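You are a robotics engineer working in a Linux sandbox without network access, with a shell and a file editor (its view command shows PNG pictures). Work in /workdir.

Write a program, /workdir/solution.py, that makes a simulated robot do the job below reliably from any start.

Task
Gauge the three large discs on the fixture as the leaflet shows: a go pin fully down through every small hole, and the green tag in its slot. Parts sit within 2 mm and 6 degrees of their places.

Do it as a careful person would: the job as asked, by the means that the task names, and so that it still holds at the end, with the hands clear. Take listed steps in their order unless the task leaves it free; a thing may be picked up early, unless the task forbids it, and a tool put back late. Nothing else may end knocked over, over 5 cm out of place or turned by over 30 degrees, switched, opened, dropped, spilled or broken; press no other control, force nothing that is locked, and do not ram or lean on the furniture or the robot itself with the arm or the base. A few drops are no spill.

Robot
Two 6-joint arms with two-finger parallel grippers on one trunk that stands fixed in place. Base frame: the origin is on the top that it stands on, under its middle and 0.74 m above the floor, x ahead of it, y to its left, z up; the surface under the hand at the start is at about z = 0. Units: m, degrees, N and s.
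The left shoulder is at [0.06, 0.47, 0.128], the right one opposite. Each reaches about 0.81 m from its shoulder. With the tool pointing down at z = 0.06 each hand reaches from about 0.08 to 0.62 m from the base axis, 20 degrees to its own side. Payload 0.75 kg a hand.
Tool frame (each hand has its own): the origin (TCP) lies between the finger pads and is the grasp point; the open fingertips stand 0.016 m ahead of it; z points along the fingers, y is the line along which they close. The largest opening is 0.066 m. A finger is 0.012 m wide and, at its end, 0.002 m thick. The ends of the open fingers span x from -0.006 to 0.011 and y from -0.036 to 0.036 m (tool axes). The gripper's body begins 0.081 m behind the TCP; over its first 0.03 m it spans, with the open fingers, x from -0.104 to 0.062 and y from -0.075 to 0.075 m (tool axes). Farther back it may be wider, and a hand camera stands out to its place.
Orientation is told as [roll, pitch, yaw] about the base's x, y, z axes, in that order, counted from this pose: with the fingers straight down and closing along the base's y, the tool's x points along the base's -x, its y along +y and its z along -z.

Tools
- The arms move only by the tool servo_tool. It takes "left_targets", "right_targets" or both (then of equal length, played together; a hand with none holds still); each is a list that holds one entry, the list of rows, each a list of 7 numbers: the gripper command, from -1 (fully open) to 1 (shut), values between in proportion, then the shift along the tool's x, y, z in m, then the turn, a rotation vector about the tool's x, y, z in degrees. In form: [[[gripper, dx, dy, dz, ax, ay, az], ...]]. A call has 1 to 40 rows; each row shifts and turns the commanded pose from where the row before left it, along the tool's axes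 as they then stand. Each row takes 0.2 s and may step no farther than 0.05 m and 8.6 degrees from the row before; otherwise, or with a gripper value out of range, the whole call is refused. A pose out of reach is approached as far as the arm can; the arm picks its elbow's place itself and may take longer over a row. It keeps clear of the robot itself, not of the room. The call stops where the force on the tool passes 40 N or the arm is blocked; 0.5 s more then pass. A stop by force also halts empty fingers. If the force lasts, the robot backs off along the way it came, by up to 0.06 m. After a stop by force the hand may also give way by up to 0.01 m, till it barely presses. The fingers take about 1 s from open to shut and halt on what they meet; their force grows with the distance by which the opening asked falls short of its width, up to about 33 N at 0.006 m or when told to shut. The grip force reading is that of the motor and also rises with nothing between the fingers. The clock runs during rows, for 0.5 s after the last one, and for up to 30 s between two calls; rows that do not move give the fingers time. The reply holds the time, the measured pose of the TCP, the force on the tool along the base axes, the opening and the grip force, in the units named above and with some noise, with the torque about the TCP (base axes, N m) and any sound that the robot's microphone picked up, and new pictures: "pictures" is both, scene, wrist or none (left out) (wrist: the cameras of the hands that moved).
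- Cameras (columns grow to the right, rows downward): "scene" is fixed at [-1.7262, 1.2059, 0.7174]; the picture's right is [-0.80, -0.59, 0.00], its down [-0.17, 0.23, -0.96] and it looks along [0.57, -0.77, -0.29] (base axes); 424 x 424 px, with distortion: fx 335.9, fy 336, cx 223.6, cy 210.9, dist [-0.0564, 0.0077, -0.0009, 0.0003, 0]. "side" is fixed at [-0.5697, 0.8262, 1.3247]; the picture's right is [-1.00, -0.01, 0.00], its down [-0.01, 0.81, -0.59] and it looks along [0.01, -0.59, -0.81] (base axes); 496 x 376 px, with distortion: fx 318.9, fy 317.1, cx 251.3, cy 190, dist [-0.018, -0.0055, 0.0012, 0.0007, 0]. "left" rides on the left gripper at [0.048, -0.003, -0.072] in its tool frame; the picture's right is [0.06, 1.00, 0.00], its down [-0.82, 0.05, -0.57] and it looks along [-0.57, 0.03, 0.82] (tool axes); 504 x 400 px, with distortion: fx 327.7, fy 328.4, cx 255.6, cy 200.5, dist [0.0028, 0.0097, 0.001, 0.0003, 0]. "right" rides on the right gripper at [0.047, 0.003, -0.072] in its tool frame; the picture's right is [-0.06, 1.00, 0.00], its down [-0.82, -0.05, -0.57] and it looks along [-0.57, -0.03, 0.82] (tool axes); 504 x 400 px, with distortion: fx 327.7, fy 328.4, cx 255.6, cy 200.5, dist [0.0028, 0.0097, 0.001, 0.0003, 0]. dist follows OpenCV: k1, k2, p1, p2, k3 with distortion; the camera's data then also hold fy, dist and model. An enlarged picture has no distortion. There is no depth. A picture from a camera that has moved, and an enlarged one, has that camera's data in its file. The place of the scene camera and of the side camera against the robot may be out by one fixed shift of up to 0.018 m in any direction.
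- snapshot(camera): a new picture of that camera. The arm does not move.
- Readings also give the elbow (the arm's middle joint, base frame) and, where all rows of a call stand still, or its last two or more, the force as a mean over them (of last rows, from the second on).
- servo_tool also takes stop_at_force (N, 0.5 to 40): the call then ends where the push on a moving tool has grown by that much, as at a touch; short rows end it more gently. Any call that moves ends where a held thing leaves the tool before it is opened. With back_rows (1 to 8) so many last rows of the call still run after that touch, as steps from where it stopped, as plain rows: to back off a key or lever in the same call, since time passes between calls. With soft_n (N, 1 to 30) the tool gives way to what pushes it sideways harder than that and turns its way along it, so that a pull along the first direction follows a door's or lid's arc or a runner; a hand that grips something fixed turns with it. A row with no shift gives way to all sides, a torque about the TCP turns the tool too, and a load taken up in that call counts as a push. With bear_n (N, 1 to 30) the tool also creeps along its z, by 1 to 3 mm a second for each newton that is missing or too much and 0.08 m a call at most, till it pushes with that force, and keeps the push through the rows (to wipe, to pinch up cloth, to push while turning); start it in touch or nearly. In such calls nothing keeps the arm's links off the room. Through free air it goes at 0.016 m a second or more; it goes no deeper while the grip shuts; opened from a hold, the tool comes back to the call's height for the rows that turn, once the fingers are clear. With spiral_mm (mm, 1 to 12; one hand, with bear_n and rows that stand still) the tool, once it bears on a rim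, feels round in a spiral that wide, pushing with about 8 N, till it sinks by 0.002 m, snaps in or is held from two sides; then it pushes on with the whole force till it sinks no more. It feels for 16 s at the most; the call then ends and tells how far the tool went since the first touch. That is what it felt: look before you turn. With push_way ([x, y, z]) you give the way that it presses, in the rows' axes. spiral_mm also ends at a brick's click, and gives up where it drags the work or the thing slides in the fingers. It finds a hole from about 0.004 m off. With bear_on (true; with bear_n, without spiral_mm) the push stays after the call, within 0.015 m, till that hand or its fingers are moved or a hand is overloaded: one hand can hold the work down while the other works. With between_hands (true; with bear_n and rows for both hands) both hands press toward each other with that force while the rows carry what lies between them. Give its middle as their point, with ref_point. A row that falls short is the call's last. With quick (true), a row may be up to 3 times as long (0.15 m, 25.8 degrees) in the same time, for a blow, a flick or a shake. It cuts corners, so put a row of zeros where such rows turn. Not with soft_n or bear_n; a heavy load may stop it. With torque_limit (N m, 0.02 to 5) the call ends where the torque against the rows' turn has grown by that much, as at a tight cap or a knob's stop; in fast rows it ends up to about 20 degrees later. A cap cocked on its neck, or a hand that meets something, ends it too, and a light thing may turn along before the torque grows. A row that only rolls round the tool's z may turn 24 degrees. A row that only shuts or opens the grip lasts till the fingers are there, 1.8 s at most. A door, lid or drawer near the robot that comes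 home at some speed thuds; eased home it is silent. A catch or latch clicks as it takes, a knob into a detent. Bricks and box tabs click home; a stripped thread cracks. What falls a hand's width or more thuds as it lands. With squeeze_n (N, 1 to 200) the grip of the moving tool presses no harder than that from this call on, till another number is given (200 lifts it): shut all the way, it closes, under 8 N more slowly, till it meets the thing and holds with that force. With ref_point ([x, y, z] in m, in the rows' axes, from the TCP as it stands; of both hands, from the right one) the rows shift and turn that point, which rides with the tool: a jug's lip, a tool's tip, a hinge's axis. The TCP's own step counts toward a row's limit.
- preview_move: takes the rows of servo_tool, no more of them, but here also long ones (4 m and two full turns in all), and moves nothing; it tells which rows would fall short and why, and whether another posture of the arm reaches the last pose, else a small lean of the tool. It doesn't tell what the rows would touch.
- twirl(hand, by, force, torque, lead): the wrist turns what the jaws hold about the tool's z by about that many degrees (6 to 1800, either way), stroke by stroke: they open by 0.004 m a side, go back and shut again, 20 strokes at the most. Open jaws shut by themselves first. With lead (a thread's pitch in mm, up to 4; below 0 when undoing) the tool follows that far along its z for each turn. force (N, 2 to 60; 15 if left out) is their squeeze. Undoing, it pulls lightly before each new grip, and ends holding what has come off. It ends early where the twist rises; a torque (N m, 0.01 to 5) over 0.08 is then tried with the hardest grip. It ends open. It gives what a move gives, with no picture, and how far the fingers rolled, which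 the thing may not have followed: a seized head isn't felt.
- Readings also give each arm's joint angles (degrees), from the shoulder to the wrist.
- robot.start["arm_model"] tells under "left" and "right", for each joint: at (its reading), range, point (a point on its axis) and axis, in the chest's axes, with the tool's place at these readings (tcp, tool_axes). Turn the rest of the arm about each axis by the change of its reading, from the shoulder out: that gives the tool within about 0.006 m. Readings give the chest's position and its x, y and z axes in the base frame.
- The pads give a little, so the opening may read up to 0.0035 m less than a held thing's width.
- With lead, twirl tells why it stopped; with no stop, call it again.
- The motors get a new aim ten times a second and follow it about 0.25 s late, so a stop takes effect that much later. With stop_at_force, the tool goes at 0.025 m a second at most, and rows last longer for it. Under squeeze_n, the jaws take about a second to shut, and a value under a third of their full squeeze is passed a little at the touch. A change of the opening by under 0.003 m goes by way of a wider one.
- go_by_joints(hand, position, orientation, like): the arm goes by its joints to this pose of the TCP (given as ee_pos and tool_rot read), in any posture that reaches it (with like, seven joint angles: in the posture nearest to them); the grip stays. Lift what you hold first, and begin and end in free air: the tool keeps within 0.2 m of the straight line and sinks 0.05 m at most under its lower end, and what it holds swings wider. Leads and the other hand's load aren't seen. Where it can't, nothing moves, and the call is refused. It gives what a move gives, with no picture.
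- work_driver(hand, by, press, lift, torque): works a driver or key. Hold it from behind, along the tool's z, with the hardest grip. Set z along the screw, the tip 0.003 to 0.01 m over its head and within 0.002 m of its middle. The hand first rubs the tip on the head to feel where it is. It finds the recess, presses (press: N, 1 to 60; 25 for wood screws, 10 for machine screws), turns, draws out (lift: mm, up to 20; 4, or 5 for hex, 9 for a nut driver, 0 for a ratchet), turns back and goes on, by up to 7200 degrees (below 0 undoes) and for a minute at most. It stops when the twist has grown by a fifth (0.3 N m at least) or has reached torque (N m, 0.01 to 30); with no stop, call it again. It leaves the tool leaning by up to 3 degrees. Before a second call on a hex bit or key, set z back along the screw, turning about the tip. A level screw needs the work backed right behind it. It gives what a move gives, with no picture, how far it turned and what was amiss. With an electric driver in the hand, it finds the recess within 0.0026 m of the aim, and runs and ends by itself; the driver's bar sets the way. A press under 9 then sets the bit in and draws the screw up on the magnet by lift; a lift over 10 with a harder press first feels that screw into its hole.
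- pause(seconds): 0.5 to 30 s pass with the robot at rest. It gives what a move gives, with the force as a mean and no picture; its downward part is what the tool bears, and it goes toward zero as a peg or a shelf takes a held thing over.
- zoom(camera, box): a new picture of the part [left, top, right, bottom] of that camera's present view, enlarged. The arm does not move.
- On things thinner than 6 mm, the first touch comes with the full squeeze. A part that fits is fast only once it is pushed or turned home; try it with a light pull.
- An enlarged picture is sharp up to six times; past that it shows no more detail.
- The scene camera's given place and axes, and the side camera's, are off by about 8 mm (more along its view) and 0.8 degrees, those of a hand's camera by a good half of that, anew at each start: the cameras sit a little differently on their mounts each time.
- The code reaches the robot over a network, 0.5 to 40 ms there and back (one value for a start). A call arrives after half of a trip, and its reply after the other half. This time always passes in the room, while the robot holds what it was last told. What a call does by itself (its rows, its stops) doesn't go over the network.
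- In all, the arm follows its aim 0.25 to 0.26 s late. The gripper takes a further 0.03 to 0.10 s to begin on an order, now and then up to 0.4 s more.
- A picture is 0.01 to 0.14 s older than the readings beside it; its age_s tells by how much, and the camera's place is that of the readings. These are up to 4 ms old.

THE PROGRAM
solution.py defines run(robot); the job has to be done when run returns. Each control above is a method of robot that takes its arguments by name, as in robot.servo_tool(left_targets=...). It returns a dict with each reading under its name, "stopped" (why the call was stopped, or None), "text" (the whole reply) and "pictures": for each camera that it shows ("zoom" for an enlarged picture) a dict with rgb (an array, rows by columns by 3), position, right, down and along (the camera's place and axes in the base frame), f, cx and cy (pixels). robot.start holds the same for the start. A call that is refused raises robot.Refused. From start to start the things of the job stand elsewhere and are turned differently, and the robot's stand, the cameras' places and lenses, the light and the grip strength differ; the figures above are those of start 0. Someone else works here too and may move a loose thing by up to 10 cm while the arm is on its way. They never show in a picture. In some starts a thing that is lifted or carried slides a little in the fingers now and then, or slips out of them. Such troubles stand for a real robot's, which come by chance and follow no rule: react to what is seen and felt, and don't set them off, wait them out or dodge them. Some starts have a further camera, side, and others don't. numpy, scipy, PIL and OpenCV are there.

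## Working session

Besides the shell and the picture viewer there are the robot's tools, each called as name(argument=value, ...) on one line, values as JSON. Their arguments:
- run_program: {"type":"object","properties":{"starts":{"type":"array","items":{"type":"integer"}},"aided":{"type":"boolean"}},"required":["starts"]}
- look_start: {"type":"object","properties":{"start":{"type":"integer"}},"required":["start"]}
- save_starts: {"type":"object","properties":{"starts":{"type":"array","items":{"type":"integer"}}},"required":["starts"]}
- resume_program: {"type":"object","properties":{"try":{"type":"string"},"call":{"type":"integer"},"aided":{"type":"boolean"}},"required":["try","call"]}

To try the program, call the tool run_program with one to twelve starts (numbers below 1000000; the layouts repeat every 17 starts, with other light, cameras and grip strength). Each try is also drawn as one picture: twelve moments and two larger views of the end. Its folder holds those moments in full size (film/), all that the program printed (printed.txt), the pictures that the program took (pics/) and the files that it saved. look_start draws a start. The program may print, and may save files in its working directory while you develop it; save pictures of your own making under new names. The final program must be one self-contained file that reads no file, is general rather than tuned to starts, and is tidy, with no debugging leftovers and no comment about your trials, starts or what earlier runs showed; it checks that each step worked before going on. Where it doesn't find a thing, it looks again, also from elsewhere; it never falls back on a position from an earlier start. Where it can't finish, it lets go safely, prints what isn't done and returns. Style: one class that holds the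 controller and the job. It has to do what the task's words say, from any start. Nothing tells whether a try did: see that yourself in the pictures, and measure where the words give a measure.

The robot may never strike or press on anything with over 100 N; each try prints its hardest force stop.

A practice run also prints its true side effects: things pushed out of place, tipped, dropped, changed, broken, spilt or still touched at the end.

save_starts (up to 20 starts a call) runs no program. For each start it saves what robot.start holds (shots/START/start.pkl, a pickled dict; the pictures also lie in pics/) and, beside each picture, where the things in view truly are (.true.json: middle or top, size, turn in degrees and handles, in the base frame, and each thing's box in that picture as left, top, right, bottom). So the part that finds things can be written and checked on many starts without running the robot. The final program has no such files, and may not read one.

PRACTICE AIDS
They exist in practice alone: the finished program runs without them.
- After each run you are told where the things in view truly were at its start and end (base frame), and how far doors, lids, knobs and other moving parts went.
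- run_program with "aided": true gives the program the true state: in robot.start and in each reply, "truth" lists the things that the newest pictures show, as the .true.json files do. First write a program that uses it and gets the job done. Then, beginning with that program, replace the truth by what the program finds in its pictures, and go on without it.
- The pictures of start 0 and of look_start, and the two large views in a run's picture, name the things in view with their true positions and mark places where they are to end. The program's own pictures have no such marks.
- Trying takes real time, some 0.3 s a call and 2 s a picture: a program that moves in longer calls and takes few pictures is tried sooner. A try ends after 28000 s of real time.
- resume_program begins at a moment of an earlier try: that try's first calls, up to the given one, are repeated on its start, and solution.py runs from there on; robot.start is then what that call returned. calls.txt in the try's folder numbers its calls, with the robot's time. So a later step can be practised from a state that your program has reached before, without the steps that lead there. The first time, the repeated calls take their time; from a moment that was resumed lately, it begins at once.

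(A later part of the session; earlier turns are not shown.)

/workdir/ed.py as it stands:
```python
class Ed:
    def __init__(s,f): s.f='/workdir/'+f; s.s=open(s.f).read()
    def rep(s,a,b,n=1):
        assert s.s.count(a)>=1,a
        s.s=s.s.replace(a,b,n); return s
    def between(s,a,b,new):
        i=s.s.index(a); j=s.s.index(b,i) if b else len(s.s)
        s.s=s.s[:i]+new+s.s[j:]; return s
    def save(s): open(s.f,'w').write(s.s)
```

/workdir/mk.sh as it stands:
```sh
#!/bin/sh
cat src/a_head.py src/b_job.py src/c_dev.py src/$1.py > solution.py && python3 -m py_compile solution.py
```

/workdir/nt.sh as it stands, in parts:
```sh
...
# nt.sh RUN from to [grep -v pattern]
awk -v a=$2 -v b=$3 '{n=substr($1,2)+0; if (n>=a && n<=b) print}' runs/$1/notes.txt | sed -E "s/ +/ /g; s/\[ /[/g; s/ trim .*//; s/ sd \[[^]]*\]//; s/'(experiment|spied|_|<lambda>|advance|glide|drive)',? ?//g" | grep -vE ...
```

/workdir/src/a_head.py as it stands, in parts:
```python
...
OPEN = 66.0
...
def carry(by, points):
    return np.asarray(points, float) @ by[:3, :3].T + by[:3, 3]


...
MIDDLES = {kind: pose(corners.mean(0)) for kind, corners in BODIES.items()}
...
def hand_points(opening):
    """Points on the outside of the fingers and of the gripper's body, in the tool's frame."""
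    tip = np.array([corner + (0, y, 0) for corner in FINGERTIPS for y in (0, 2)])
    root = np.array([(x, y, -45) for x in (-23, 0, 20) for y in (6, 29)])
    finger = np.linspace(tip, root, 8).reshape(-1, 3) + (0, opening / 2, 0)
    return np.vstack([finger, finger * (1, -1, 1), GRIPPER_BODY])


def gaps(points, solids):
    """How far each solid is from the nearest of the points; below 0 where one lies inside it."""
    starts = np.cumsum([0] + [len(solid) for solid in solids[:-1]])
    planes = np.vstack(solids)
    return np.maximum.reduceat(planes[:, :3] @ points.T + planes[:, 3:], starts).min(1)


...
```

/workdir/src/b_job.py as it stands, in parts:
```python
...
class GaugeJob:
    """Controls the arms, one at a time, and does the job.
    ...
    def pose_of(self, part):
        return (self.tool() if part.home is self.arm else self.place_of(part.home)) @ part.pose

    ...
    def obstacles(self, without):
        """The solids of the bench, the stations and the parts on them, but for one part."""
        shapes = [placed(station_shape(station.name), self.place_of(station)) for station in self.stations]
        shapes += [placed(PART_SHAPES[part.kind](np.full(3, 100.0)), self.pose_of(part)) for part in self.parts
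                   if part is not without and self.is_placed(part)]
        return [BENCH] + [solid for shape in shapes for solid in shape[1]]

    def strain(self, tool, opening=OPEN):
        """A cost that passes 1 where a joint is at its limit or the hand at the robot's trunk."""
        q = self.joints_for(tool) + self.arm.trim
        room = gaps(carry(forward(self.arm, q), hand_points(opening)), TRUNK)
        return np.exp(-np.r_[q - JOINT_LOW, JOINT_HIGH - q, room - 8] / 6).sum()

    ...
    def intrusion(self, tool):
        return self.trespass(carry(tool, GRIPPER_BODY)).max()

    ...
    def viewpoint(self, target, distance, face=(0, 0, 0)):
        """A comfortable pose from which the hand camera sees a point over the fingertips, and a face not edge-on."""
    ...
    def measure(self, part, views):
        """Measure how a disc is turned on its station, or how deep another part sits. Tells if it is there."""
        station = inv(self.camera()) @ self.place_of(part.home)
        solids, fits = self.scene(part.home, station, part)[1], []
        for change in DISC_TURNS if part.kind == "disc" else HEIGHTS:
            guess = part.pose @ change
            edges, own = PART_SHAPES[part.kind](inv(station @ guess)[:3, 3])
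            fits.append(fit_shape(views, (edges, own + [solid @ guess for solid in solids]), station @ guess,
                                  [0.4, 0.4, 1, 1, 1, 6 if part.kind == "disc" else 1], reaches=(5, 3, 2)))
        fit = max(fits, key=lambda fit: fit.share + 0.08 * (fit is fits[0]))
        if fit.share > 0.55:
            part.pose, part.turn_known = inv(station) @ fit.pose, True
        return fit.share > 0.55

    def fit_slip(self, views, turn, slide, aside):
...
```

```bash
cd /workdir && cat > t41.py <<'E'
from off import *
import glob
for run in sorted(glob.glob('runs/031_*')+glob.glob('runs/030_*')):
    D=pickle.load(open(run+'/log.pkl','rb')); l=D['looks'][-1]
    J=GaugeJob.__new__(GaugeJob); J.__dict__.update(l['job']); J.reading=l['reading']
    part=J.parts[-1]
    if J.arm.name!='left': J.arm=J.arms[0]
    for p in J.parts: p.home,p.pose=J.fixture,p.seat
    at=J.pose_of(part); mid=(at@MIDDLES['tag'])[:3,3]; out=[]
    for d in (200,240,280):
        t=J.viewpoint(mid,d,at[:3,0]); eye=(t@J.arm.mount)[:3,3]
        out.append("f%.2f s%.2f i%.2f g%3.0f %s"%((eye-mid)@at[:3,0]/d,J.strain(t),J.intrusion(t),gaps(carry(t,hand_points(OPEN)),J.obstacles(None)).min(),t[:3,3].round().astype(int)))
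    print(run[5:],J.arm.state[J.fixture.states].round(),' | '.join(out))
E
OMP_NUM_THREADS=1 python t41.py
```

```text
030_start14 [159.  41.   0.] f-0.51 s0.08 i0.00 g 66 [110 -52 158] | f0.43 s0.03 i0.00 g 92 [242  -6 185] | f-0.46 s0.19 i0.00 g 79 [ 78  73 166]
030_start201 [159.  41.   0.] f-0.51 s0.08 i0.00 g 73 [119 -52 166] | f0.49 s0.02 i0.00 g 91 [246  -5 184] | f0.49 s0.04 i0.00 g121 [265  14 215]
030_start206 [305. -16.  -1.] f-0.53 s0.02 i0.00 g 43 [259 -77 129] | f-0.53 s0.01 i0.00 g 66 [238 -56 157] | f-0.53 s0.00 i0.00 g 92 [218 -36 185]
030_start212 [333.  43.   1.] f-0.51 s0.01 i0.00 g 46 [295 -22 138] | f-0.51 s0.00 i0.00 g 75 [274  -5 169] | f-0.51 s0.00 i0.00 g105 [253  12 199]
030_start222 [264. -11.  -0.] f-0.49 s0.01 i0.00 g 44 [225 -71 134] | f-0.49 s0.00 i0.00 g 70 [205 -50 162] | f-0.49 s0.00 i0.00 g 96 [185 -28 190]
030_start223 [305. -16.  -1.] f-0.53 s0.02 i0.00 g 49 [258 -72 135] | f-0.53 s0.01 i0.00 g 72 [237 -51 163] | f-0.53 s0.00 i0.00 g 97 [216 -30 191]
030_start227 [174. -10.   0.] f-0.54 s0.03 i0.00 g 43 [131 -81 135] | f-0.49 s0.14 i0.00 g 80 [118 -72 173] | f-0.34 s0.14 i0.00 g113 [126 -32 206]
030_start237 [ 95. -14.  -1.] f0.63 s0.05 i0.00 g 51 [175 -75 137] | f0.63 s0.05 i0.00 g 72 [200 -56 162] | f0.45 s0.00 i0.00 g 87 [194   9 174]
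031_start300 [154.  -8.   0.] f-0.53 s0.04 i0.00 g 54 [109 -77 147] | f-0.48 s0.20 i0.00 g 92 [ 97 -69 186] | f0.37 s0.00 i0.00 g 95 [236  11 184]
031_start301 [149. -63.  -0.] f-0.62 s0.08 i0.00 g 43 [  96 -123  129] | f-0.38 s0.04 i0.00 g 74 [106 -86 164] | f0.40 s0.00 i0.00 g 80 [236 -41 167]
031_start302 [266. -57.   1.] f-0.51 s0.03 i0.00 g 38 [ 230 -112  124] | f-0.51 s0.01 i0.00 g 63 [209 -88 150] | f-0.51 s0.00 i0.00 g 88 [189 -64 175]
031_start303 [159.  41.   0.] f-0.51 s0.08 i0.00 g 66 [119 -55 158] | f0.49 s0.02 i0.00 g 84 [243  -5 177] | f0.49 s0.03 i0.00 g114 [262  14 208]
031_start304 [250. -10.   0.] f-0.48 s0.01 i0.00 g 48 [210 -67 139] | f-0.48 s0.00 i0.00 g 75 [191 -46 167] | f-0.48 s0.00 i0.00 g101 [172 -24 195]
031_start305 [ 97. -14.  -1.] f0.57 s0.09 i0.00 g 49 [169 -78 137] | f0.57 s0.10 i0.00 g 72 [192 -60 164] | f0.57 s0.15 i0.00 g 98 [215 -42 192]
031_start306 [210. -57.   1.] f-0.49 s0.00 i0.00 g 36 [166 -94 122] | f-0.49 s0.01 i0.00 g 58 [146 -67 145] | f-0.43 s0.01 i0.00 g103 [139 -59 193]
031_start307 [264. -12.  -0.] f-0.49 s0.01 i0.00 g 47 [223 -66 133] | f-0.49 s0.00 i0.00 g 71 [203 -44 161] | f-0.49 s0.00 i0.00 g 97 [184 -23 189]
031_start308 [304. -16.  -1.] f-0.53 s0.02 i0.00 g 43 [253 -78 130] | f-0.53 s0.01 i0.00 g 67 [232 -57 158] | f-0.53 s0.00 i0.00 g 92 [211 -37 186]
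031_start309 [259.  -9.   0.] f-0.49 s0.01 i0.00 g 48 [213 -65 138] | f-0.49 s0.00 i0.00 g 74 [193 -44 166] | f-0.49 s0.00 i0.00 g100 [174 -22 194]
031_start310 [319.  47.   1.] f-0.50 s0.00 i0.00 g 53 [272 -20 147] | f-0.50 s0.00 i0.00 g 84 [252  -3 177] | f-0.50 s0.00 i0.00 g114 [231  14 208]
031_start311 [315.  -0.   1.] f-0.53 s0.01 i0.00 g 52 [267 -58 143] | f-0.53 s0.00 i0.00 g 77 [245 -38 171] | f-0.49 s0.02 i0.00 g116 [233 -27 210]
```

```bash
cd /workdir && grep -n "def inspect" src/b_job.py && ./mk.sh e12 && echo built
```

```text
402:    def inspect(self, part, at, distance, radius):
built
```

run_program(starts=[237,305,306,303,310,302], aided=true)

```text
start 237: the program ran to its end; ended at 487 s after 276 calls; force stops 0; side effects: none; picture: runs/037_start237/film.png
truly, at the start (base frame, m): gauged tag middle [0.111, 0.266, 0.041], turned -67.0 degrees; large flange disc middle [0.012, 0.309, 0.027], turned -15.0 degrees; large flange disc middle [0.043, 0.235, 0.027], turned 48.0 degrees; large flange disc middle [0.081, 0.338, 0.027], turned -59.0 degrees; pin rack middle [0.089, -0.273, 0.009], turned -116.0 degrees; leaflet middle [0.396, -0.018, 0.133], turned -99.0 degrees; gearbox cover middle [0.083, 0.635, 0.008], turned -86.0 degrees; ring gear middle [0.178, 0.78, 0.009], turned -98.0 degrees; disc stand middle [0.059, 0.285, 0.016], turned -67.0 degrees
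truly, at the end (base frame, m): gauged tag middle [0.118, -0.123, 0.048], turned -90.0 degrees; large flange disc middle [0.012, 0.309, 0.027], turned -15.0 degrees; large flange disc middle [0.043, 0.235, 0.027], turned 48.0 degrees; large flange disc middle [0.081, 0.338, 0.027], turned -59.0 degrees; go pin middle [0.137, -0.257, 0.03], turned -116.0 degrees; pin rack middle [0.089, -0.273, 0.009], turned -116.0 degrees; disc stand middle [0.06, 0.285, 0.016], turned -67.0 degrees; gearbox cover middle [0.083, 0.635, 0.008], turned -86.0 degrees; ring gear middle [0.178, 0.78, 0.009], turned -98.0 degrees; leaflet middle [0.396, -0.018, 0.133], turned -99.0 degrees; ring gear middle [0.078, 0.78, 0.009], turned -84.0 degrees
Done: three discs, nine pins and the tag are seated.
tries 20
calls 276 pictures 74 time 487.1

start 305: the program ran to its end; ended at 375 s after 224 calls; force stops 0; side effects: none; picture: runs/037_start305/film.png
truly, at the start (base frame, m): gauged tag middle [0.111, 0.266, 0.041], turned -67.0 degrees; large flange disc middle [0.012, 0.309, 0.027], turned -15.0 degrees; large flange disc middle [0.042, 0.235, 0.027], turned 48.0 degrees; large flange disc middle [0.081, 0.338, 0.027], turned -59.0 degrees; pin rack middle [0.089, -0.273, 0.009], turned -116.0 degrees; leaflet middle [0.396, -0.018, 0.133], turned -99.0 degrees; gearbox cover middle [0.083, 0.635, 0.008], turned -86.0 degrees; ring gear middle [0.178, 0.78, 0.009], turned -98.0 degrees
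truly, at the end (base frame, m): gauged tag middle [0.118, -0.123, 0.048], turned -90.0 degrees; large flange disc middle [0.012, 0.309, 0.027], turned -15.0 degrees; large flange disc middle [0.043, 0.235, 0.027], turned 48.0 degrees; large flange disc middle [0.081, 0.338, 0.027], turned -59.0 degrees; pin rack middle [0.089, -0.273, 0.009], turned -116.0 degrees; disc stand middle [0.06, 0.286, 0.016], turned -67.0 degrees; gearbox cover middle [0.083, 0.635, 0.008], turned -86.0 degrees; ring gear middle [0.178, 0.78, 0.009], turned -98.0 degrees; leaflet middle [0.396, -0.018, 0.133], turned -99.0 degrees; ring gear middle [0.078, 0.78, 0.009], turned -84.0 degrees
Done: three discs, nine pins and the tag are seated.
tries 15
calls 224 pictures 58 time 375.0

start 306: the program ran to its end; ended at 249 s after 157 calls; force stops 0; side effects: none; picture: runs/037_start306/film.png
truly, at the start (base frame, m): gauged tag middle [0.199, 0.208, 0.041], turned -102.0 degrees; large flange disc middle [0.142, 0.3, 0.027], turned -50.0 degrees; go pin middle [0.177, -0.358, 0.03], turned -124.0 degrees; large flange disc middle [0.125, 0.221, 0.027], turned 13.0 degrees; go pin middle [0.247, -0.319, 0.03], turned -124.0 degrees; go pin middle [0.207, -0.378, 0.03], turned -124.0 degrees; large flange disc middle [0.215, 0.284, 0.027], turned -94.0 degrees; go pin middle [0.277, -0.339, 0.03], turned -124.0 degrees; go pin middle [0.257, -0.369, 0.03], turned -124.0 degrees; go pin middle [0.236, -0.399, 0.03], turned -124.0 degrees; pin rack middle [0.227, -0.348, 0.009], turned -124.0 degrees; thumb nut middle [0.278, 0.555, 0.008], turned -90.0 degrees; leaflet middle [0.463, -0.185, 0.133], turned -92.0 degrees; thumb nut middle [0.278, 0.62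, 0.008], turned -90.0 degrees; gearbox cover middle [0.183, 0.585, 0.008], turned -86.0 degrees; ring gear middle [0.278, 0.73, 0.009], turned -98.0 degrees
truly, at the end (base frame, m): gauged tag middle [0.218, -0.173, 0.048], turned 90.0 degrees; large flange disc middle [0.142, 0.3, 0.027], turned -50.0 degrees; go pin middle [0.218, -0.298, 0.03], turned -124.0 degrees; go pin middle [0.197, -0.328, 0.03], turned -124.0 degrees; go pin middle [0.177, -0.358, 0.03], turned -124.0 degrees; large flange disc middle [0.125, 0.221, 0.027], turned 13.0 degrees; go pin middle [0.247, -0.319, 0.03], turned -124.0 degrees; go pin middle [0.227, -0.348, 0.03], turned -124.0 degrees; go pin middle [0.207, -0.378, 0.03], turned -124.0 degrees; large flange disc middle [0.215, 0.284, 0.027], turned -94.0 degrees; go pin middle [0.277, -0.339, 0.03], turned -124.0 degrees; go pin middle [0.257, -0.369, 0.03], turned -124.0 degrees; go pin middle [0.236, -0.399, 0.03], turned -124.0 degrees; pin rack middle [0.227, -0.348, 0.009], turned -124.0 degrees; thumb nut middle [0.278, 0.555, 0.008], turned -90.0 degrees; disc stand middle [0.168, 0.253, 0.016], turned -102.0 degrees
Done: three discs, nine pins and the tag are seated.
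tries 9
calls 157 pictures 40 time 248.5

start 303: the program ran to its end; ended at 337 s after 194 calls; force stops 0; side effects: none; picture: runs/037_start303/film.png
truly, at the start (base frame, m): gauged tag middle [0.256, 0.317, 0.041], turned -99.0 degrees; large flange disc middle [0.193, 0.405, 0.027], turned -47.0 degrees; go pin middle [0.228, -0.212, 0.03], turned -95.0 degrees; large flange disc middle [0.181, 0.326, 0.027], turned 16.0 degrees; go pin middle [0.264, -0.215, 0.03], turned -95.0 degrees; large flange disc middle [0.267, 0.394, 0.027], turned -91.0 degrees; go pin middle [0.3, -0.219, 0.03], turned -95.0 degrees; go pin middle [0.297, -0.254, 0.03], turned -95.0 degrees; leaflet middle [0.437, 0.062, 0.133], turned -88.0 degrees; pin rack middle [0.261, -0.251, 0.009], turned -95.0 degrees; gauge fixture middle [0.158, 0.04, 0.02], turned -90.0 degrees; disc stand middle [0.222, 0.36, 0.016], turned -99.0 degrees
truly, at the end (base frame, m): gauged tag middle [0.168, -0.073, 0.048], turned 90.0 degrees; large flange disc middle [0.193, 0.405, 0.027], turned -47.0 degrees; go pin middle [0.228, -0.212, 0.03], turned -95.0 degrees; go pin middle [0.225, -0.248, 0.03], turned -95.0 degrees; go pin middle [0.222, -0.284, 0.03], turned -95.0 degrees; large flange disc middle [0.181, 0.326, 0.027], turned 16.0 degrees; go pin middle [0.264, -0.215, 0.03], turned -95.0 degrees; go pin middle [0.261, -0.251, 0.03], turned -95.0 degrees; go pin middle [0.258, -0.287, 0.03], turned -95.0 degrees; large flange disc middle [0.267, 0.394, 0.027], turned -91.0 degrees; go pin middle [0.3, -0.219, 0.03], turned -95.0 degrees; go pin middle [0.297, -0.254, 0.03], turned -95.0 degrees; go pin middle [0.293, -0.29, 0.03], turned -95.0 degrees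; disc stand middle [0.222, 0.36, 0.016], turned -99.0 degrees; pin rack middle [0.261, -0.251, 0.009], turned -95.0 degrees; thumb nut middle [0.228, 0.655, 0.008], turned -90.0 degrees
Done: three discs, nine pins and the tag are seated.
tries 12
calls 194 pictures 49 time 336.8

start 310: the program ran to its end; ended at 166 s after 101 calls; force stops 0; side effects: none; picture: runs/037_start310/film.png
truly, at the start (base frame, m): gauged tag middle [0.251, 0.26, 0.041], turned -94.0 degrees; large flange disc middle [0.181, 0.344, 0.027], turned -42.0 degrees; large flange disc middle [0.176, 0.264, 0.027], turned 21.0 degrees; large flange disc middle [0.256, 0.338, 0.027], turned -86.0 degrees; leaflet middle [0.495, 0.11, 0.133], turned -97.0 degrees; gauge fixture middle [0.308, 0.04, 0.02], turned -90.0 degrees; pin rack middle [0.183, -0.244, 0.009], turned -125.0 degrees; disc stand middle [0.213, 0.301, 0.016], turned -94.0 degrees
truly, at the end (base frame, m): gauged tag middle [0.318, -0.072, 0.048], turned 90.0 degrees; large flange disc middle [0.181, 0.344, 0.027], turned -42.0 degrees; go pin middle [0.174, -0.194, 0.03], turned -125.0 degrees; go pin middle [0.133, -0.253, 0.03], turned -125.0 degrees; large flange disc middle [0.176, 0.264, 0.027], turned 21.0 degrees; go pin middle [0.204, -0.214, 0.03], turned -125.0 degrees; go pin middle [0.183, -0.244, 0.03], turned -125.0 degrees; go pin middle [0.163, -0.273, 0.03], turned -125.0 degrees; large flange disc middle [0.256, 0.338, 0.027], turned -86.0 degrees; go pin middle [0.233, -0.235, 0.03], turned -125.0 degrees; go pin middle [0.213, -0.264, 0.03], turned -125.0 degrees; go pin middle [0.192, -0.294, 0.03], turned -125.0 degrees; disc stand middle [0.213, 0.301,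 0.016], turned -94.0 degrees; pin rack middle [0.183, -0.244, 0.009], turned -125.0 degrees; gearbox cover middle [0.283, 0.685, 0.008], turned -86.0 degrees; thumb nut middle [0.378, 0.655, 0.008], turned -90.0 degrees
Done: three discs, nine pins and the tag are seated.
tries 5
calls 101 pictures 26 time 165.7

start 302: the program ran to its end; ended at 300 s after 225 calls; force stops 0; side effects: none; picture: runs/037_start302/film.png
truly, at the start (base frame, m): gauged tag middle [0.23, 0.218, 0.041], turned -84.0 degrees; large flange disc middle [0.147, 0.287, 0.027], turned -32.0 degrees; go pin middle [0.251, -0.322, 0.03], turned -94.0 degrees; go pin middle [0.249, -0.358, 0.03], turned -94.0 degrees; go pin middle [0.246, -0.394, 0.03], turned -94.0 degrees; large flange disc middle [0.156, 0.208, 0.027], turned 31.0 degrees; go pin middle [0.287, -0.325, 0.03], turned -94.0 degrees; go pin middle [0.285, -0.361, 0.03], turned -94.0 degrees; go pin middle [0.282, -0.397, 0.03], turned -94.0 degrees; large flange disc middle [0.222, 0.295, 0.027], turned -76.0 degrees; go pin middle [0.323, -0.328, 0.03], turned -94.0 degrees; go pin middle [0.32, -0.364, 0.03], turned -94.0 degrees; go pin middle [0.318, -0.399, 0.03], turned -94.0 degrees; thumb nut middle [0.328, 0.555, 0.008], turned -90.0 degrees; thumb nut middle [0.328, 0.62, 0.008], turned -90.0 degrees; gearbox cover middle [0.233, 0.585, 0.008], turned -86.0 degrees
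truly, at the end (base frame, m): gauged tag middle [0.268, -0.172, 0.048], turned 90.0 degrees; large flange disc middle [0.147, 0.287, 0.027], turned -32.0 degrees; go pin middle [0.251, -0.322, 0.03], turned -94.0 degrees; go pin middle [0.249, -0.358, 0.03], turned -94.0 degrees; go pin middle [0.246, -0.394, 0.03], turned -94.0 degrees; large flange disc middle [0.156, 0.208, 0.027], turned 31.0 degrees; go pin middle [0.287, -0.325, 0.03], turned -94.0 degrees; go pin middle [0.285, -0.361, 0.03], turned -94.0 degrees; go pin middle [0.282, -0.397, 0.03], turned -94.0 degrees; large flange disc middle [0.222, 0.295, 0.027], turned -76.0 degrees; go pin middle [0.323, -0.328, 0.03], turned -94.0 degrees; go pin middle [0.32, -0.364, 0.03], turned -94.0 degrees; go pin middle [0.318, -0.399, 0.03], turned -94.0 degrees; pin rack middle [0.285, -0.361, 0.009], turned -94.0 degrees; disc stand middle [0.187, 0.251, 0.016], turned -84.0 degrees; gearbox cover middle [0.233, 0.585, 0.008], turned -86.0 degrees
Done: three discs, nine pins and the tag are seated.
tries 13
calls 225 pictures 59 time 300.3
```

```bash
cd /workdir; for s in 237 305 306 303 310 302; do echo "--- $s"; grep -E "=====|LAY|stray|measure|PLAN|STOPPED|TEXT|fingers" runs/037_start$s/notes.txt | sed -E "s/ +/ /g; s/\[ /[/g; s/ q \[.*//" | awk '/=====/{printf "%s(%s) ", $1,$7; next}{print}' | cut -c1-230; done
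```

```text
--- 237
[20(stand) [20 p9] PLAN left tag cost 0.42 lean 15.0 heading -65.55
[32 p11] fingers 0 1.1 33.5
[35(left) [36 p12] LAY tag 1 lean 14.92
[42 p12] fingers 66.0 65.5 0.1
[46 p12] LAY done True [273. 118. 23.] tilt 65 way 151
[46(None) [48 p13] stray 4000 0.83 [232. 117.2 2.6] tilt 97 way 152
[51 p15] stray 1948 0.78 [231.6 115.8 5.4] tilt 89 way 152
[51 p15] PLAN left tag cost 7.98 lean -45.0 heading -28.42
[51 p15] PLAN right tag cost 28.2 lean 115.0 heading -207.44
[51(fixture) [51 p15] PLAN left tag cost 7.98 lean -45.0 heading -28.42
[54 p17] stray 1 0.73 [230.1 112.9 3.2] tilt 90 way 151 moved [2.1 3.3 -0.1 0.3 1.6 1.7]
[59 p19] stray 1 0.61 [228.3 112.9 4.1] tilt 90 way 152 moved [-0.9 0.9 1.5 -0.2 -0.6 -0.2]
[69 p19] fingers 0 48.7 33.2
[71 p21] stray 1 0.66 [227.4 109.3 4.1] tilt 90 way 152 moved [0.1 3.6 -0.9 -0. 0.7 -0. ]
[73(left) [73 p21] LAY tag 1 lean -44.77
[81 p21] fingers 66.0 65.8 0.0
[85 p21] LAY done True [178. 153. 0.] tilt 60 way 105
[85(None) [87 p22] stray 2736 0.8 [174.8 181.4 2.9] tilt 96 way 105
[90 p24] stray 2052 0.77 [175.5 181.5 5.6] tilt 90 way 105
[90 p24] PLAN left tag cost 9.46 lean -75.0 heading -74.58
[90 p24] PLAN right tag cost 13.96 lean 120.0 heading -253.6
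[90(fixture) [90 p24] PLAN left tag cost 9.46 lean -75.0 heading -74.58
[93 p26] stray 1 0.81 [172.9 182.6 3.2] tilt 90 way 106 moved [2.2 2.3 1.8 -0.1 -0.8 3.1]
[97 p28] stray 1 0.24 [170.7 171.3 -7.1] tilt 99 way 103 moved [10.3 5.1 -10.3 3.6 8.9 8.9]
[97(None) [99 p29] stray 2792 0.81 [169.3 177.2 -0.2] tilt 93 way 104
[102 p31] stray 2052 0.78 [169.2 178.1 5.3] tilt 89 way 104
[102 p31] PLAN left tag cost 11.31 lean -70.0 heading -75.73
[102 p31] PLAN right tag cost 14.25 lean 120.0 heading -253.79
[102(fixture) [102 p31] PLAN left tag cost 11.31 lean -70.0 heading -75.73
[105 p33] stray 1 0.72 [159.5 175. 2.4] tilt 90 way 103 moved [2.6 10.3 -0.6 1.5 0.6 1.5]
[109 p35] stray 1 0.73 [160. 172.1 0.3] tilt 90 way 104 moved [2.1 0.2 -2.9 -1. -0.1 0.4]
[117 p35] fingers 0 49.0 33.2
[119 p37] stray 1 0.7 [156.9 168.7 0.2] tilt 90 way 106 moved [0.2 3.8 -2.5 -2.1 0. -0.1]
[121(left) [121 p37] LAY tag 1 lean -70.06
[129 p37] fingers 66.0 65.8 0.1
[133 p37] LAY done True [244. 122. -0.] tilt 25 way -3
[133(None) [135 p38] stray 4112 0.81 [272.7 129.7 3.2] tilt 87 way -1
[138 p40] stray 1692 0.8 [270.9 128.7 3.3] tilt 90 way 0
[138 p40] PLAN left tag cost 12.74 lean 145.0 heading -0.43
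[138 p40] PLAN right tag cost 34.66 lean 145.0 heading 2.18
[138(fixture) [138 p40] PLAN left tag cost 12.74 lean 145.0 heading -0.43
[141 p42] stray 1 0.54 [270.4 122.7 6.5] tilt 90 way 0 moved [-3.2 -6. -0.5 -0.8 0.3 -1. ]
[144 p44] stray 1 0.56 [270. 121.9 6. ] tilt 91 way 1 moved [0.5 -0.8 -0.4 -0.8 1.2 0.2]
[153 p44] fingers 0 48.7 32.9
[155 p46] stray 1 0.63 [269.9 119.6 5.6] tilt 90 way -1 moved [0.4 -2.3 -0.2 2.4 -1.7 -0.8]
[157(left) [157 p46] LAY tag 1 lean 143.85
[164 p46] fingers 66.0 63.8 0.1
[169 p46] LAY done True [149. 107. 14.] tilt 103 way 46
[169(None) [171 p47] stray 2924 0.82 [174.6 127.2 4.7] tilt 88 way 43
[174 p49] stray 2008 0.79 [175.9 127.5 6.1] tilt 86 way 43
[174 p49] PLAN left tag cost 10.38 lean -110.0 heading -137.08
[174 p49] PLAN right tag cost 10.12 lean 115.0 heading 45.33
[174(fixture) [175 p49] PLAN right tag cost 10.12 lean 115.0 heading 45.33
[178 p51] stray 1 0.58 [181.6 129.2 6.9] tilt 91 way 45 moved [-1. 2.4 -1.7 0.4 5.3 -0. ]
[181 p53] stray 1 0.6 [180.5 130.3 8.3] tilt 94 way 44 moved [-1.5 1.6 0. 1.1 3.2 -0.8]
[195 p53] fingers 0 49.0 32.6
[197 p55] stray 1 0.55 [182.3 133.5 -0.8] tilt 89 way 46 moved [8.7 1.5 4.2 -1.9 -5.1 1.5]
[198(right) [198 p55] LAY tag 1 lean 111.36
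[207 p55] fingers 66.0 65.8 0.2
[211 p55] LAY done True [273. -450. 15.] tilt 106 way 0
[211(None) [213 p56] stray 2200 0.78 [296. -452.8 1.3] tilt 91 way 1
[216 p58] stray 2052 0.78 [296.1 -451.9 1.7] tilt 91 way 1
[216 p58] PLAN left tag cost 116.87 lean 85.0 heading -0.27
[216 p58] PLAN right tag cost 5.03 lean 50.0 heading 1.14
[216(rack) [216 p58] PLAN right tag cost 5.03 lean 50.0 heading 1.14
[219 p60] stray 1 0.78 [296.4 -451.4 2.9] tilt 90 way 1 moved [-1.3 0.4 0.3 -0.3 -0.9 0. ]
[222 p62] stray 1 0.78 [296.2 -450.9 3.4] tilt 89 way 1 moved [-0.5 0.5 -0.2 -0. -0.6 0.5]
[231 p62] fingers 0 48.7 32.7
[233 p64] stray 1 0.68 [296.6 -448.8 3.1] tilt 91 way 2 moved [0.4 2. 0.4 -0.4 1.3 -0.1]
[236(right) [249(right) [266 p72] fingers 60.0 59.9 0.0
[273 p74] measure tag 1 True 86 [0.98 0.63 0.36 0.35] 0.98 [0.1 -0.1 0.1 -0.1 -0.2 -0.3]
--- 305
[20(stand) [20 p9] PLAN left tag cost 0.42 lean 15.0 heading -66.35
[32 p11] fingers 0 1.2 33.4
[35(left) [36 p12] LAY tag 1 lean 14.72
[43 p12] fingers 66.0 65.6 0.0
[47 p12] LAY done True [271. 120. 21.] tilt 65 way 151
[47(None) [49 p13] stray 3800 0.81 [230.6 117.1 3. ] tilt 92 way 152
[52 p15] stray 1836 0.78 [227.7 114.8 6.5] tilt 89 way 151
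[52 p15] PLAN left tag cost 7.88 lean -45.0 heading -29.24
[52 p15] PLAN right tag cost 25.46 lean 115.0 heading -208.24
[52(fixture) [52 p15] PLAN left tag cost 7.88 lean -45.0 heading -29.24
[55 p17] stray 1 0.59 [224.4 111.9 4.9] tilt 89 way 151 moved [1.5 4.1 1.5 -0.3 -0.4 1.9]
[60 p19] stray 1 0.61 [223.6 111.3 5.2] tilt 88 way 151 moved [-0.3 0.9 0.4 -0.4 -0.6 -0.2]
[70 p19] fingers 0 48.8 32.8
[72 p21] stray 1 0.66 [222.2 106.5 4. ] tilt 91 way 152 moved [1.2 4.9 -1.1 -0.1 2.5 0.6]
[74(left) [74 p21] LAY tag 1 lean -46.48
[81 p21] fingers 66.0 65.8 0.1
[85 p21] LAY done True [162. 170. 0.] tilt 37 way 45
[85(None) [87 p22] stray 2764 0.8 [185.4 191.4 3.7] tilt 82 way 45
[90 p24] stray 1792 0.79 [185.5 188.3 4.3] tilt 90 way 45
[90 p24] PLAN left tag cost 11.07 lean -110.0 heading -134.54
[90 p24] PLAN right tag cost 11.58 lean 135.0 heading 46.54
[90(stand) [90 p24] PLAN left tag cost 11.07 lean -110.0 heading -134.54
[93 p26] stray 1 0.79 [180.6 186.1 3.9] tilt 90 way 45 moved [0.3 2. -5. 0.2 0.2 2.6]
[96 p28] stray 1 0.7 [181.9 186.8 3.5] tilt 91 way 45 moved [0.4 -0.5 1.5 0.1 0.6 -0.2]
[104 p28] fingers 0 48.8 32.9
[106 p30] stray 1 0.69 [181.7 187.5 4.2] tilt 90 way 45 moved [-0.8 0.7 0.3 0.3 -1. -0.1]
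[109(left) [109 p30] LAY tag 1 lean -109.88
[116 p30] fingers 66.0 65.8 0.1
[120 p30] LAY done True [187. 102. -0.] tilt 80 way 15
[120(None) [122 p31] stray 3120 0.8 [219.3 112.5 3.6] tilt 86 way 16
[125 p33] stray 2052 0.78 [220.3 112.6 4.6] tilt 89 way 15
[125 p33] PLAN left tag cost 10.98 lean 130.0 heading 15.13
[125 p33] PLAN right tag cost 10.95 lean 130.0 heading 16.28
[125(fixture) [126 p33] PLAN right tag cost 10.95 lean 130.0 heading 16.28
[129 p35] stray 1 0.56 [212.7 111.9 5.7] tilt 90 way 17 moved [-1.2 2.7 -2.8 -0.5 0.8 -0.1]
[132 p37] stray 1 0.57 [212.5 112.1 6.2] tilt 91 way 17 moved [-0.4 0.3 -0.2 -0.3 0.7 0.1]
[142 p37] fingers 0 48.8 33.0
[144 p39] stray 1 0.63 [212.3 114.3 5.7] tilt 90 way 17 moved [0.4 2.2 0.5 0.5 -0.7 -0.1]
[146(right) [146 p39] LAY tag 1 lean 130.99
[154 p39] fingers 66.0 65.8 0.1
[158 p39] LAY done True [265. -440. 29.] tilt 121 way 1
[158(None) [160 p40] stray 2052 0.78 [283.8 -443.1 2.1] tilt 91 way 0
[163 p42] stray 2052 0.78 [283.5 -441.8 1.5] tilt 91 way 0
[163 p42] PLAN left tag cost 123.37 lean 85.0 heading -0.28
[163 p42] PLAN right tag cost 5.09 lean 50.0 heading -0.28
[163(rack) [163 p42] PLAN right tag cost 5.09 lean 50.0 heading -0.28
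[166 p44] stray 1 0.71 [284.2 -441.4 3.1] tilt 89 way 0 moved [-1.7 0.4 0.6 -0.2 -1.7 -1.3]
[169 p46] stray 1 0.69 [284.1 -441.1 3.2] tilt 89 way 0 moved [-0.1 0.3 -0. 0.1 -0.2 0.6]
[178 p46] fingers 0 49.0 33.1
[180 p48] stray 1 0.67 [284.2 -439.5 3.3] tilt 90 way 0 moved [-0.2 1.7 0.1 -0.6 0.5 0.5]
[183(right) [199(right) [214 p56] fingers 60.0 59.8 0.1
[221 p58] measure tag 1 True 85 [0.97 0.6 0.61 0.33] 0.97 [0.1 0. 0.1 0. -0.1 0.3]
--- 306
[20(stand) [20 p9] PLAN left tag cost 0.46 lean 30.0 heading -99.87
[30 p11] fingers 0 1.3 32.7
[33(left) [34 p12] LAY tag 1 lean 29.88
[40 p12] fingers 66.0 65.9 0.1
[44 p12] LAY done True [116. -93. 22.] tilt 69 way 60
[44(None) [46 p13] stray 652 0.74 [134.7 -64.5 20.8] tilt 92 way 59
[49 p15] stray 1408 0.76 [134.7 -63.2 25.2] tilt 90 way 60
[49 p15] PLAN left tag cost 3.59 lean 55.0 heading 59.59
[49 p15] PLAN right tag cost 2.13 lean 55.0 heading 57.71
[49(fixture) [50 p15] PLAN right tag cost 2.13 lean 55.0 heading 57.71
[53 p17] stray 1 0.7 [132.4 -61.9 24.4] tilt 90 way 58 moved [-1.6 -0.8 -2.2 0. 0.7 0.2]
[58 p19] stray 1 0.71 [133.4 -60. 28.1] tilt 84 way 59 moved [0.1 3.7 2.1 -6.6 0.2 -1.1]
[70 p19] fingers 0 1.3 33.4
[72 p21] stray 1 0.63 [131.6 -63.8 26.1] tilt 94 way 58 moved [-0.4 -1.5 -4.4 10.7 0.1 -0.7]
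[74(right) [74 p21] LAY tag 1 lean 65.49
[82 p21] fingers 66.0 65.6 0.1
[86 p21] LAY done True [131. -306. 26.] tilt 90 way 75
[86(None) [88 p22] stray 228 0.6 [140. -275.7 17.7] tilt 92 way 75
[91 p24] stray 1452 0.77 [139.7 -277.2 26. ] tilt 90 way 76
[91 p24] PLAN left tag cost 12.68 lean 40.0 heading 75.94
[91 p24] PLAN right tag cost 1.39 lean 50.0 heading 75.54
[91(fixture) [91 p24] PLAN right tag cost 1.39 lean 50.0 heading 75.54
[94 p26] stray 1 0.68 [140.1 -277.2 25.5] tilt 90 way 76 moved [-0.4 -0.5 0.1 0.2 0.1 0.5]
[98 p28] stray 1 0.73 [140.2 -276.4 26. ] tilt 88 way 76 moved [0.1 0.5 0.8 -2.4 -0.1 -0. ]
[109 p28] fingers 0 1.3 33.2
[111 p30] stray 1 0.61 [139.7 -278.7 24.4] tilt 93 way 75 moved [-0.1 -1.6 -2.4 5.8 -0.1 -0.2]
[113(right) [127(right) [146 p38] fingers 10.0 10.2 0.1
[154 p40] measure tag 1 True 86 [0.98 0.61 0.6 0.33] 0.98 [0.1 -0.3 0.2 -0.4 0.5 179.9]
--- 303
[20(stand) [20 p9] PLAN left tag cost 0.32 lean 20.0 heading -98.22
[32 p11] fingers 0 1.3 29.2
[35(left) [36 p12] LAY tag 1 lean 20.16
[44 p12] fingers 66.0 65.6 0.1
[48 p12] LAY done True [280. 165. 16.] tilt 41 way 151
[48(None) [50 p13] stray 3384 0.82 [299.6 191.6 5.4] tilt 88 way 62
[53 p15] stray 2052 0.77 [300.5 190.7 3.7] tilt 90 way 62
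[53 p15] PLAN left tag cost 16.1 lean -120.0 heading -118.02
[53 p15] PLAN right tag cost 17.36 lean 130.0 heading 61.49
[53(stand) [53 p15] PLAN left tag cost 16.1 lean -120.0 heading -118.02
[56 p17] stray 1 0.75 [299.8 190.4 2.7] tilt 89 way 62 moved [1. 0.5 -0.6 -0.2 -0.8 -0.1]
[61 p19] stray 1 0.67 [299.5 190.6 2.3] tilt 90 way 63 moved [0.4 0.3 0.1 -0.3 0.6 -1.3]
[70 p19] fingers 0 49.0 30.4
[72 p21] stray 1 0.61 [297.3 191.4 2.3] tilt 90 way 62 moved [-0. 2.3 -0.3 0.2 0.1 0.4]
[75(left) [75 p21] LAY tag 1 lean -121.3
[82 p21] fingers 66.0 65.9 0.1
[86 p21] LAY done True [206. -91. 3.] tilt 90 way 0
[86(None) [88 p22] stray 2440 0.8 [228.5 -84.3 15. ] tilt 76 way 94
[91 p24] stray 1800 0.75 [233.1 -92.3 1. ] tilt 90 way 1
[91 p24] PLAN left tag cost 12.66 lean 115.0 heading 1.09
[91 p24] PLAN right tag cost 11.67 lean -100.0 heading -180.87
[91(fixture) [92 p24] PLAN right tag cost 11.67 lean -100.0 heading -180.87
[95 p26] stray 1 0.74 [226.4 -92.8 2.1] tilt 90 way 0 moved [-1.1 -0.5 2.3 -1.1 0. -2.3]
[100 p28] stray 1 0.69 [225.9 -92.7 0.9] tilt 92 way 1 moved [1.2 0.1 -0.4 -0.4 2.1 -0.4]
[109 p28] fingers 0 49.0 30.0
[111 p30] stray 1 0.59 [224.6 -89. -1.5] tilt 94 way 2 moved [2.4 3.7 -1.2 -1.7 2.1 -0.6]
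[114(right) [114 p30] LAY tag 1 lean -102.37
[120 p30] fingers 66.0 65.9 0.1
[124 p30] LAY done True [365. -431. 1.] tilt 88 way -15
[124(None) [126 p31] stray 2396 0.79 [394.1 -438.9 5.3] tilt 91 way -14
[129 p33] stray 2052 0.77 [393.5 -438.9 2. ] tilt 91 way -14
[129 p33] PLAN left tag cost 111.99 lean 55.0 heading -13.08
[129 p33] PLAN right tag cost 3.82 lean 50.0 heading -13.68
[129(rack) [129 p33] PLAN right tag cost 3.82 lean 50.0 heading -13.68
[132 p35] stray 1 0.71 [391.8 -439.6 -1.8] tilt 91 way -14 moved [3.8 -1.2 -1.5 0.1 0.4 -0.4]
[137 p37] stray 1 0.69 [391.7 -439.3 -0.5] tilt 89 way -14 moved [-1.3 0.3 -0.2 -0.1 -2.1 -0.3]
[147 p37] fingers 0 49.0 30.1
[149 p39] stray 1 0.65 [391.9 -438.1 -1.2] tilt 90 way -13 moved [0.6 1.2 -0.1 -0.4 1.2 -0. ]
[152(right) [166(right) [184 p47] fingers 60.0 59.8 0.0
[191 p49] measure tag 1 True 85 [0.97 0.62 0.36 0.35] 0.97 [0. -0.2 0.2 -0.3 -0.2 0.1]
--- 310
[18(stand) [18 p8] PLAN left tag cost 0.25 lean 20.0 heading -92.42
[30 p10] fingers 0 1.2 30.7
[33(left) [34 p11] LAY tag 1 lean 19.94
[40 p11] fingers 66.0 65.8 0.0
[44 p11] LAY done True [182. -98. 22.] tilt 74 way 74
[44(None) [46 p12] stray 1164 0.76 [188.5 -68.8 23.5] tilt 91 way 73
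[49 p14] stray 1448 0.79 [188. -68. 25.8] tilt 90 way 74
[49 p14] PLAN left tag cost 1.92 lean 40.0 heading 73.8
[49 p14] PLAN right tag cost 1.71 lean 55.0 heading 74.23
[49(rack) [50 p14] PLAN right tag cost 1.71 lean 55.0 heading 74.23
[53 p16] stray 1 0.66 [176.4 -73.5 25. ] tilt 90 way 73 moved [-3.3 -0.8 0.6 -0.1 -0.8 0.2]
[56 p18] stray 1 0.68 [176.2 -73.2 25.8] tilt 89 way 73 moved [0.2 0.8 0.3 -1.4 -0. -0. ]
[68 p18] fingers 0 1.2 30.9
[70 p20] stray 1 0.59 [176.4 -73.9 25.4] tilt 90 way 74 moved [-0.4 -0.4 -0.6 1. 0.3 0.2]
[72(right) [90 p24] fingers 10.0 10.4 0.1
[98 p26] measure tag 1 True 85 [0.97 0.72 0.56 0.48] 0.97 [0.1 0.2 -0.1 0.2 -0.2 179.9]
--- 302
[20(stand) [20 p9] PLAN left tag cost 0.69 lean 35.0 heading -83.88
[31 p11] fingers 0 1.2 31.1
[34(left) [35 p12] LAY tag 1 lean 34.78
[41 p12] fingers 66.0 65.8 0.1
[45 p12] LAY done True [152. -70. 25.] tilt 79 way 75
[45(None) [47 p13] stray 924 0.74 [156.3 -37.4 24.5] tilt 91 way 75
[50 p15] stray 1424 0.77 [156.3 -37.4 25. ] tilt 90 way 75
[50 p15] PLAN left tag cost 2.39 lean 45.0 heading 74.9
[50 p15] PLAN right tag cost 2.35 lean 55.0 heading 76.23
[50(fixture) [51 p15] PLAN right tag cost 2.35 lean 55.0 heading 76.23
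[52 p15] TEXT ['work', 'spied', '_', '<lambda>', 'advance', 'pick', 'travel', 'move', 'glide', 'drive'] right hand out of reach, approached as far as the arm can: row 16 (row 16: joint 5 at its end (1 is at the shoulder); short by
[54 p17] stray 1 0.68 [131.9 -35.8 26.6] tilt 90 way 75 moved [-1.8 1.5 -0.3 -0.4 -0.8 -0.1]
[59 p19] stray 1 0.68 [131.6 -36.7 25.8] tilt 90 way 75 moved [-0. -0.7 -1. 0.6 -0. 1.2]
[70 p19] fingers 0 1.2 30.3
[72 p21] stray 1 0.59 [130.5 -37.9 26.8] tilt 91 way 75 moved [0.8 1. -1.5 1.2 -0.3 -2. ]
[74(right) [91(right) [103(right) [120(right) [136(right) [154(right) [168(right) [181(right) [194(right) [214 p57] fingers 10.0 10.4 0.1
[222 p59] measure tag 1 True 87 [0.99 0.63 0.38 0.41] 0.99 [0.1 0.2 -0.1 0.1 -0.1 180. ]
```

```bash
cd /workdir && python - <<'E'
from ed import Ed
e=Ed('src/b_job.py')
e.rep('''        if fit.share > 0.55:
            part.pose, part.turn_known = inv(station) @ fit.pose, True
        return fit.share > 0.55
''','''        if fit.share <= (0.78 if part.kind == "tag" else 0.55):
            return False
        part.pose, part.turn_known = inv(station) @ fit.pose, True
        return True
''').save()
E
cat src/a_head.py src/b_job.py > solution.py && python -m py_compile solution.py && awk 'length>120{print FILENAME": "FNR}' solution.py; grep -nE "DEV|truth|open\(|pickle|note\(" solution.py; python -m pyflakes solution.py 2>&1 | head; wc -l solution.py; cp solution.py final_2.py
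```

```text
python3.13: No module named pyflakes
1399 solution.py
```

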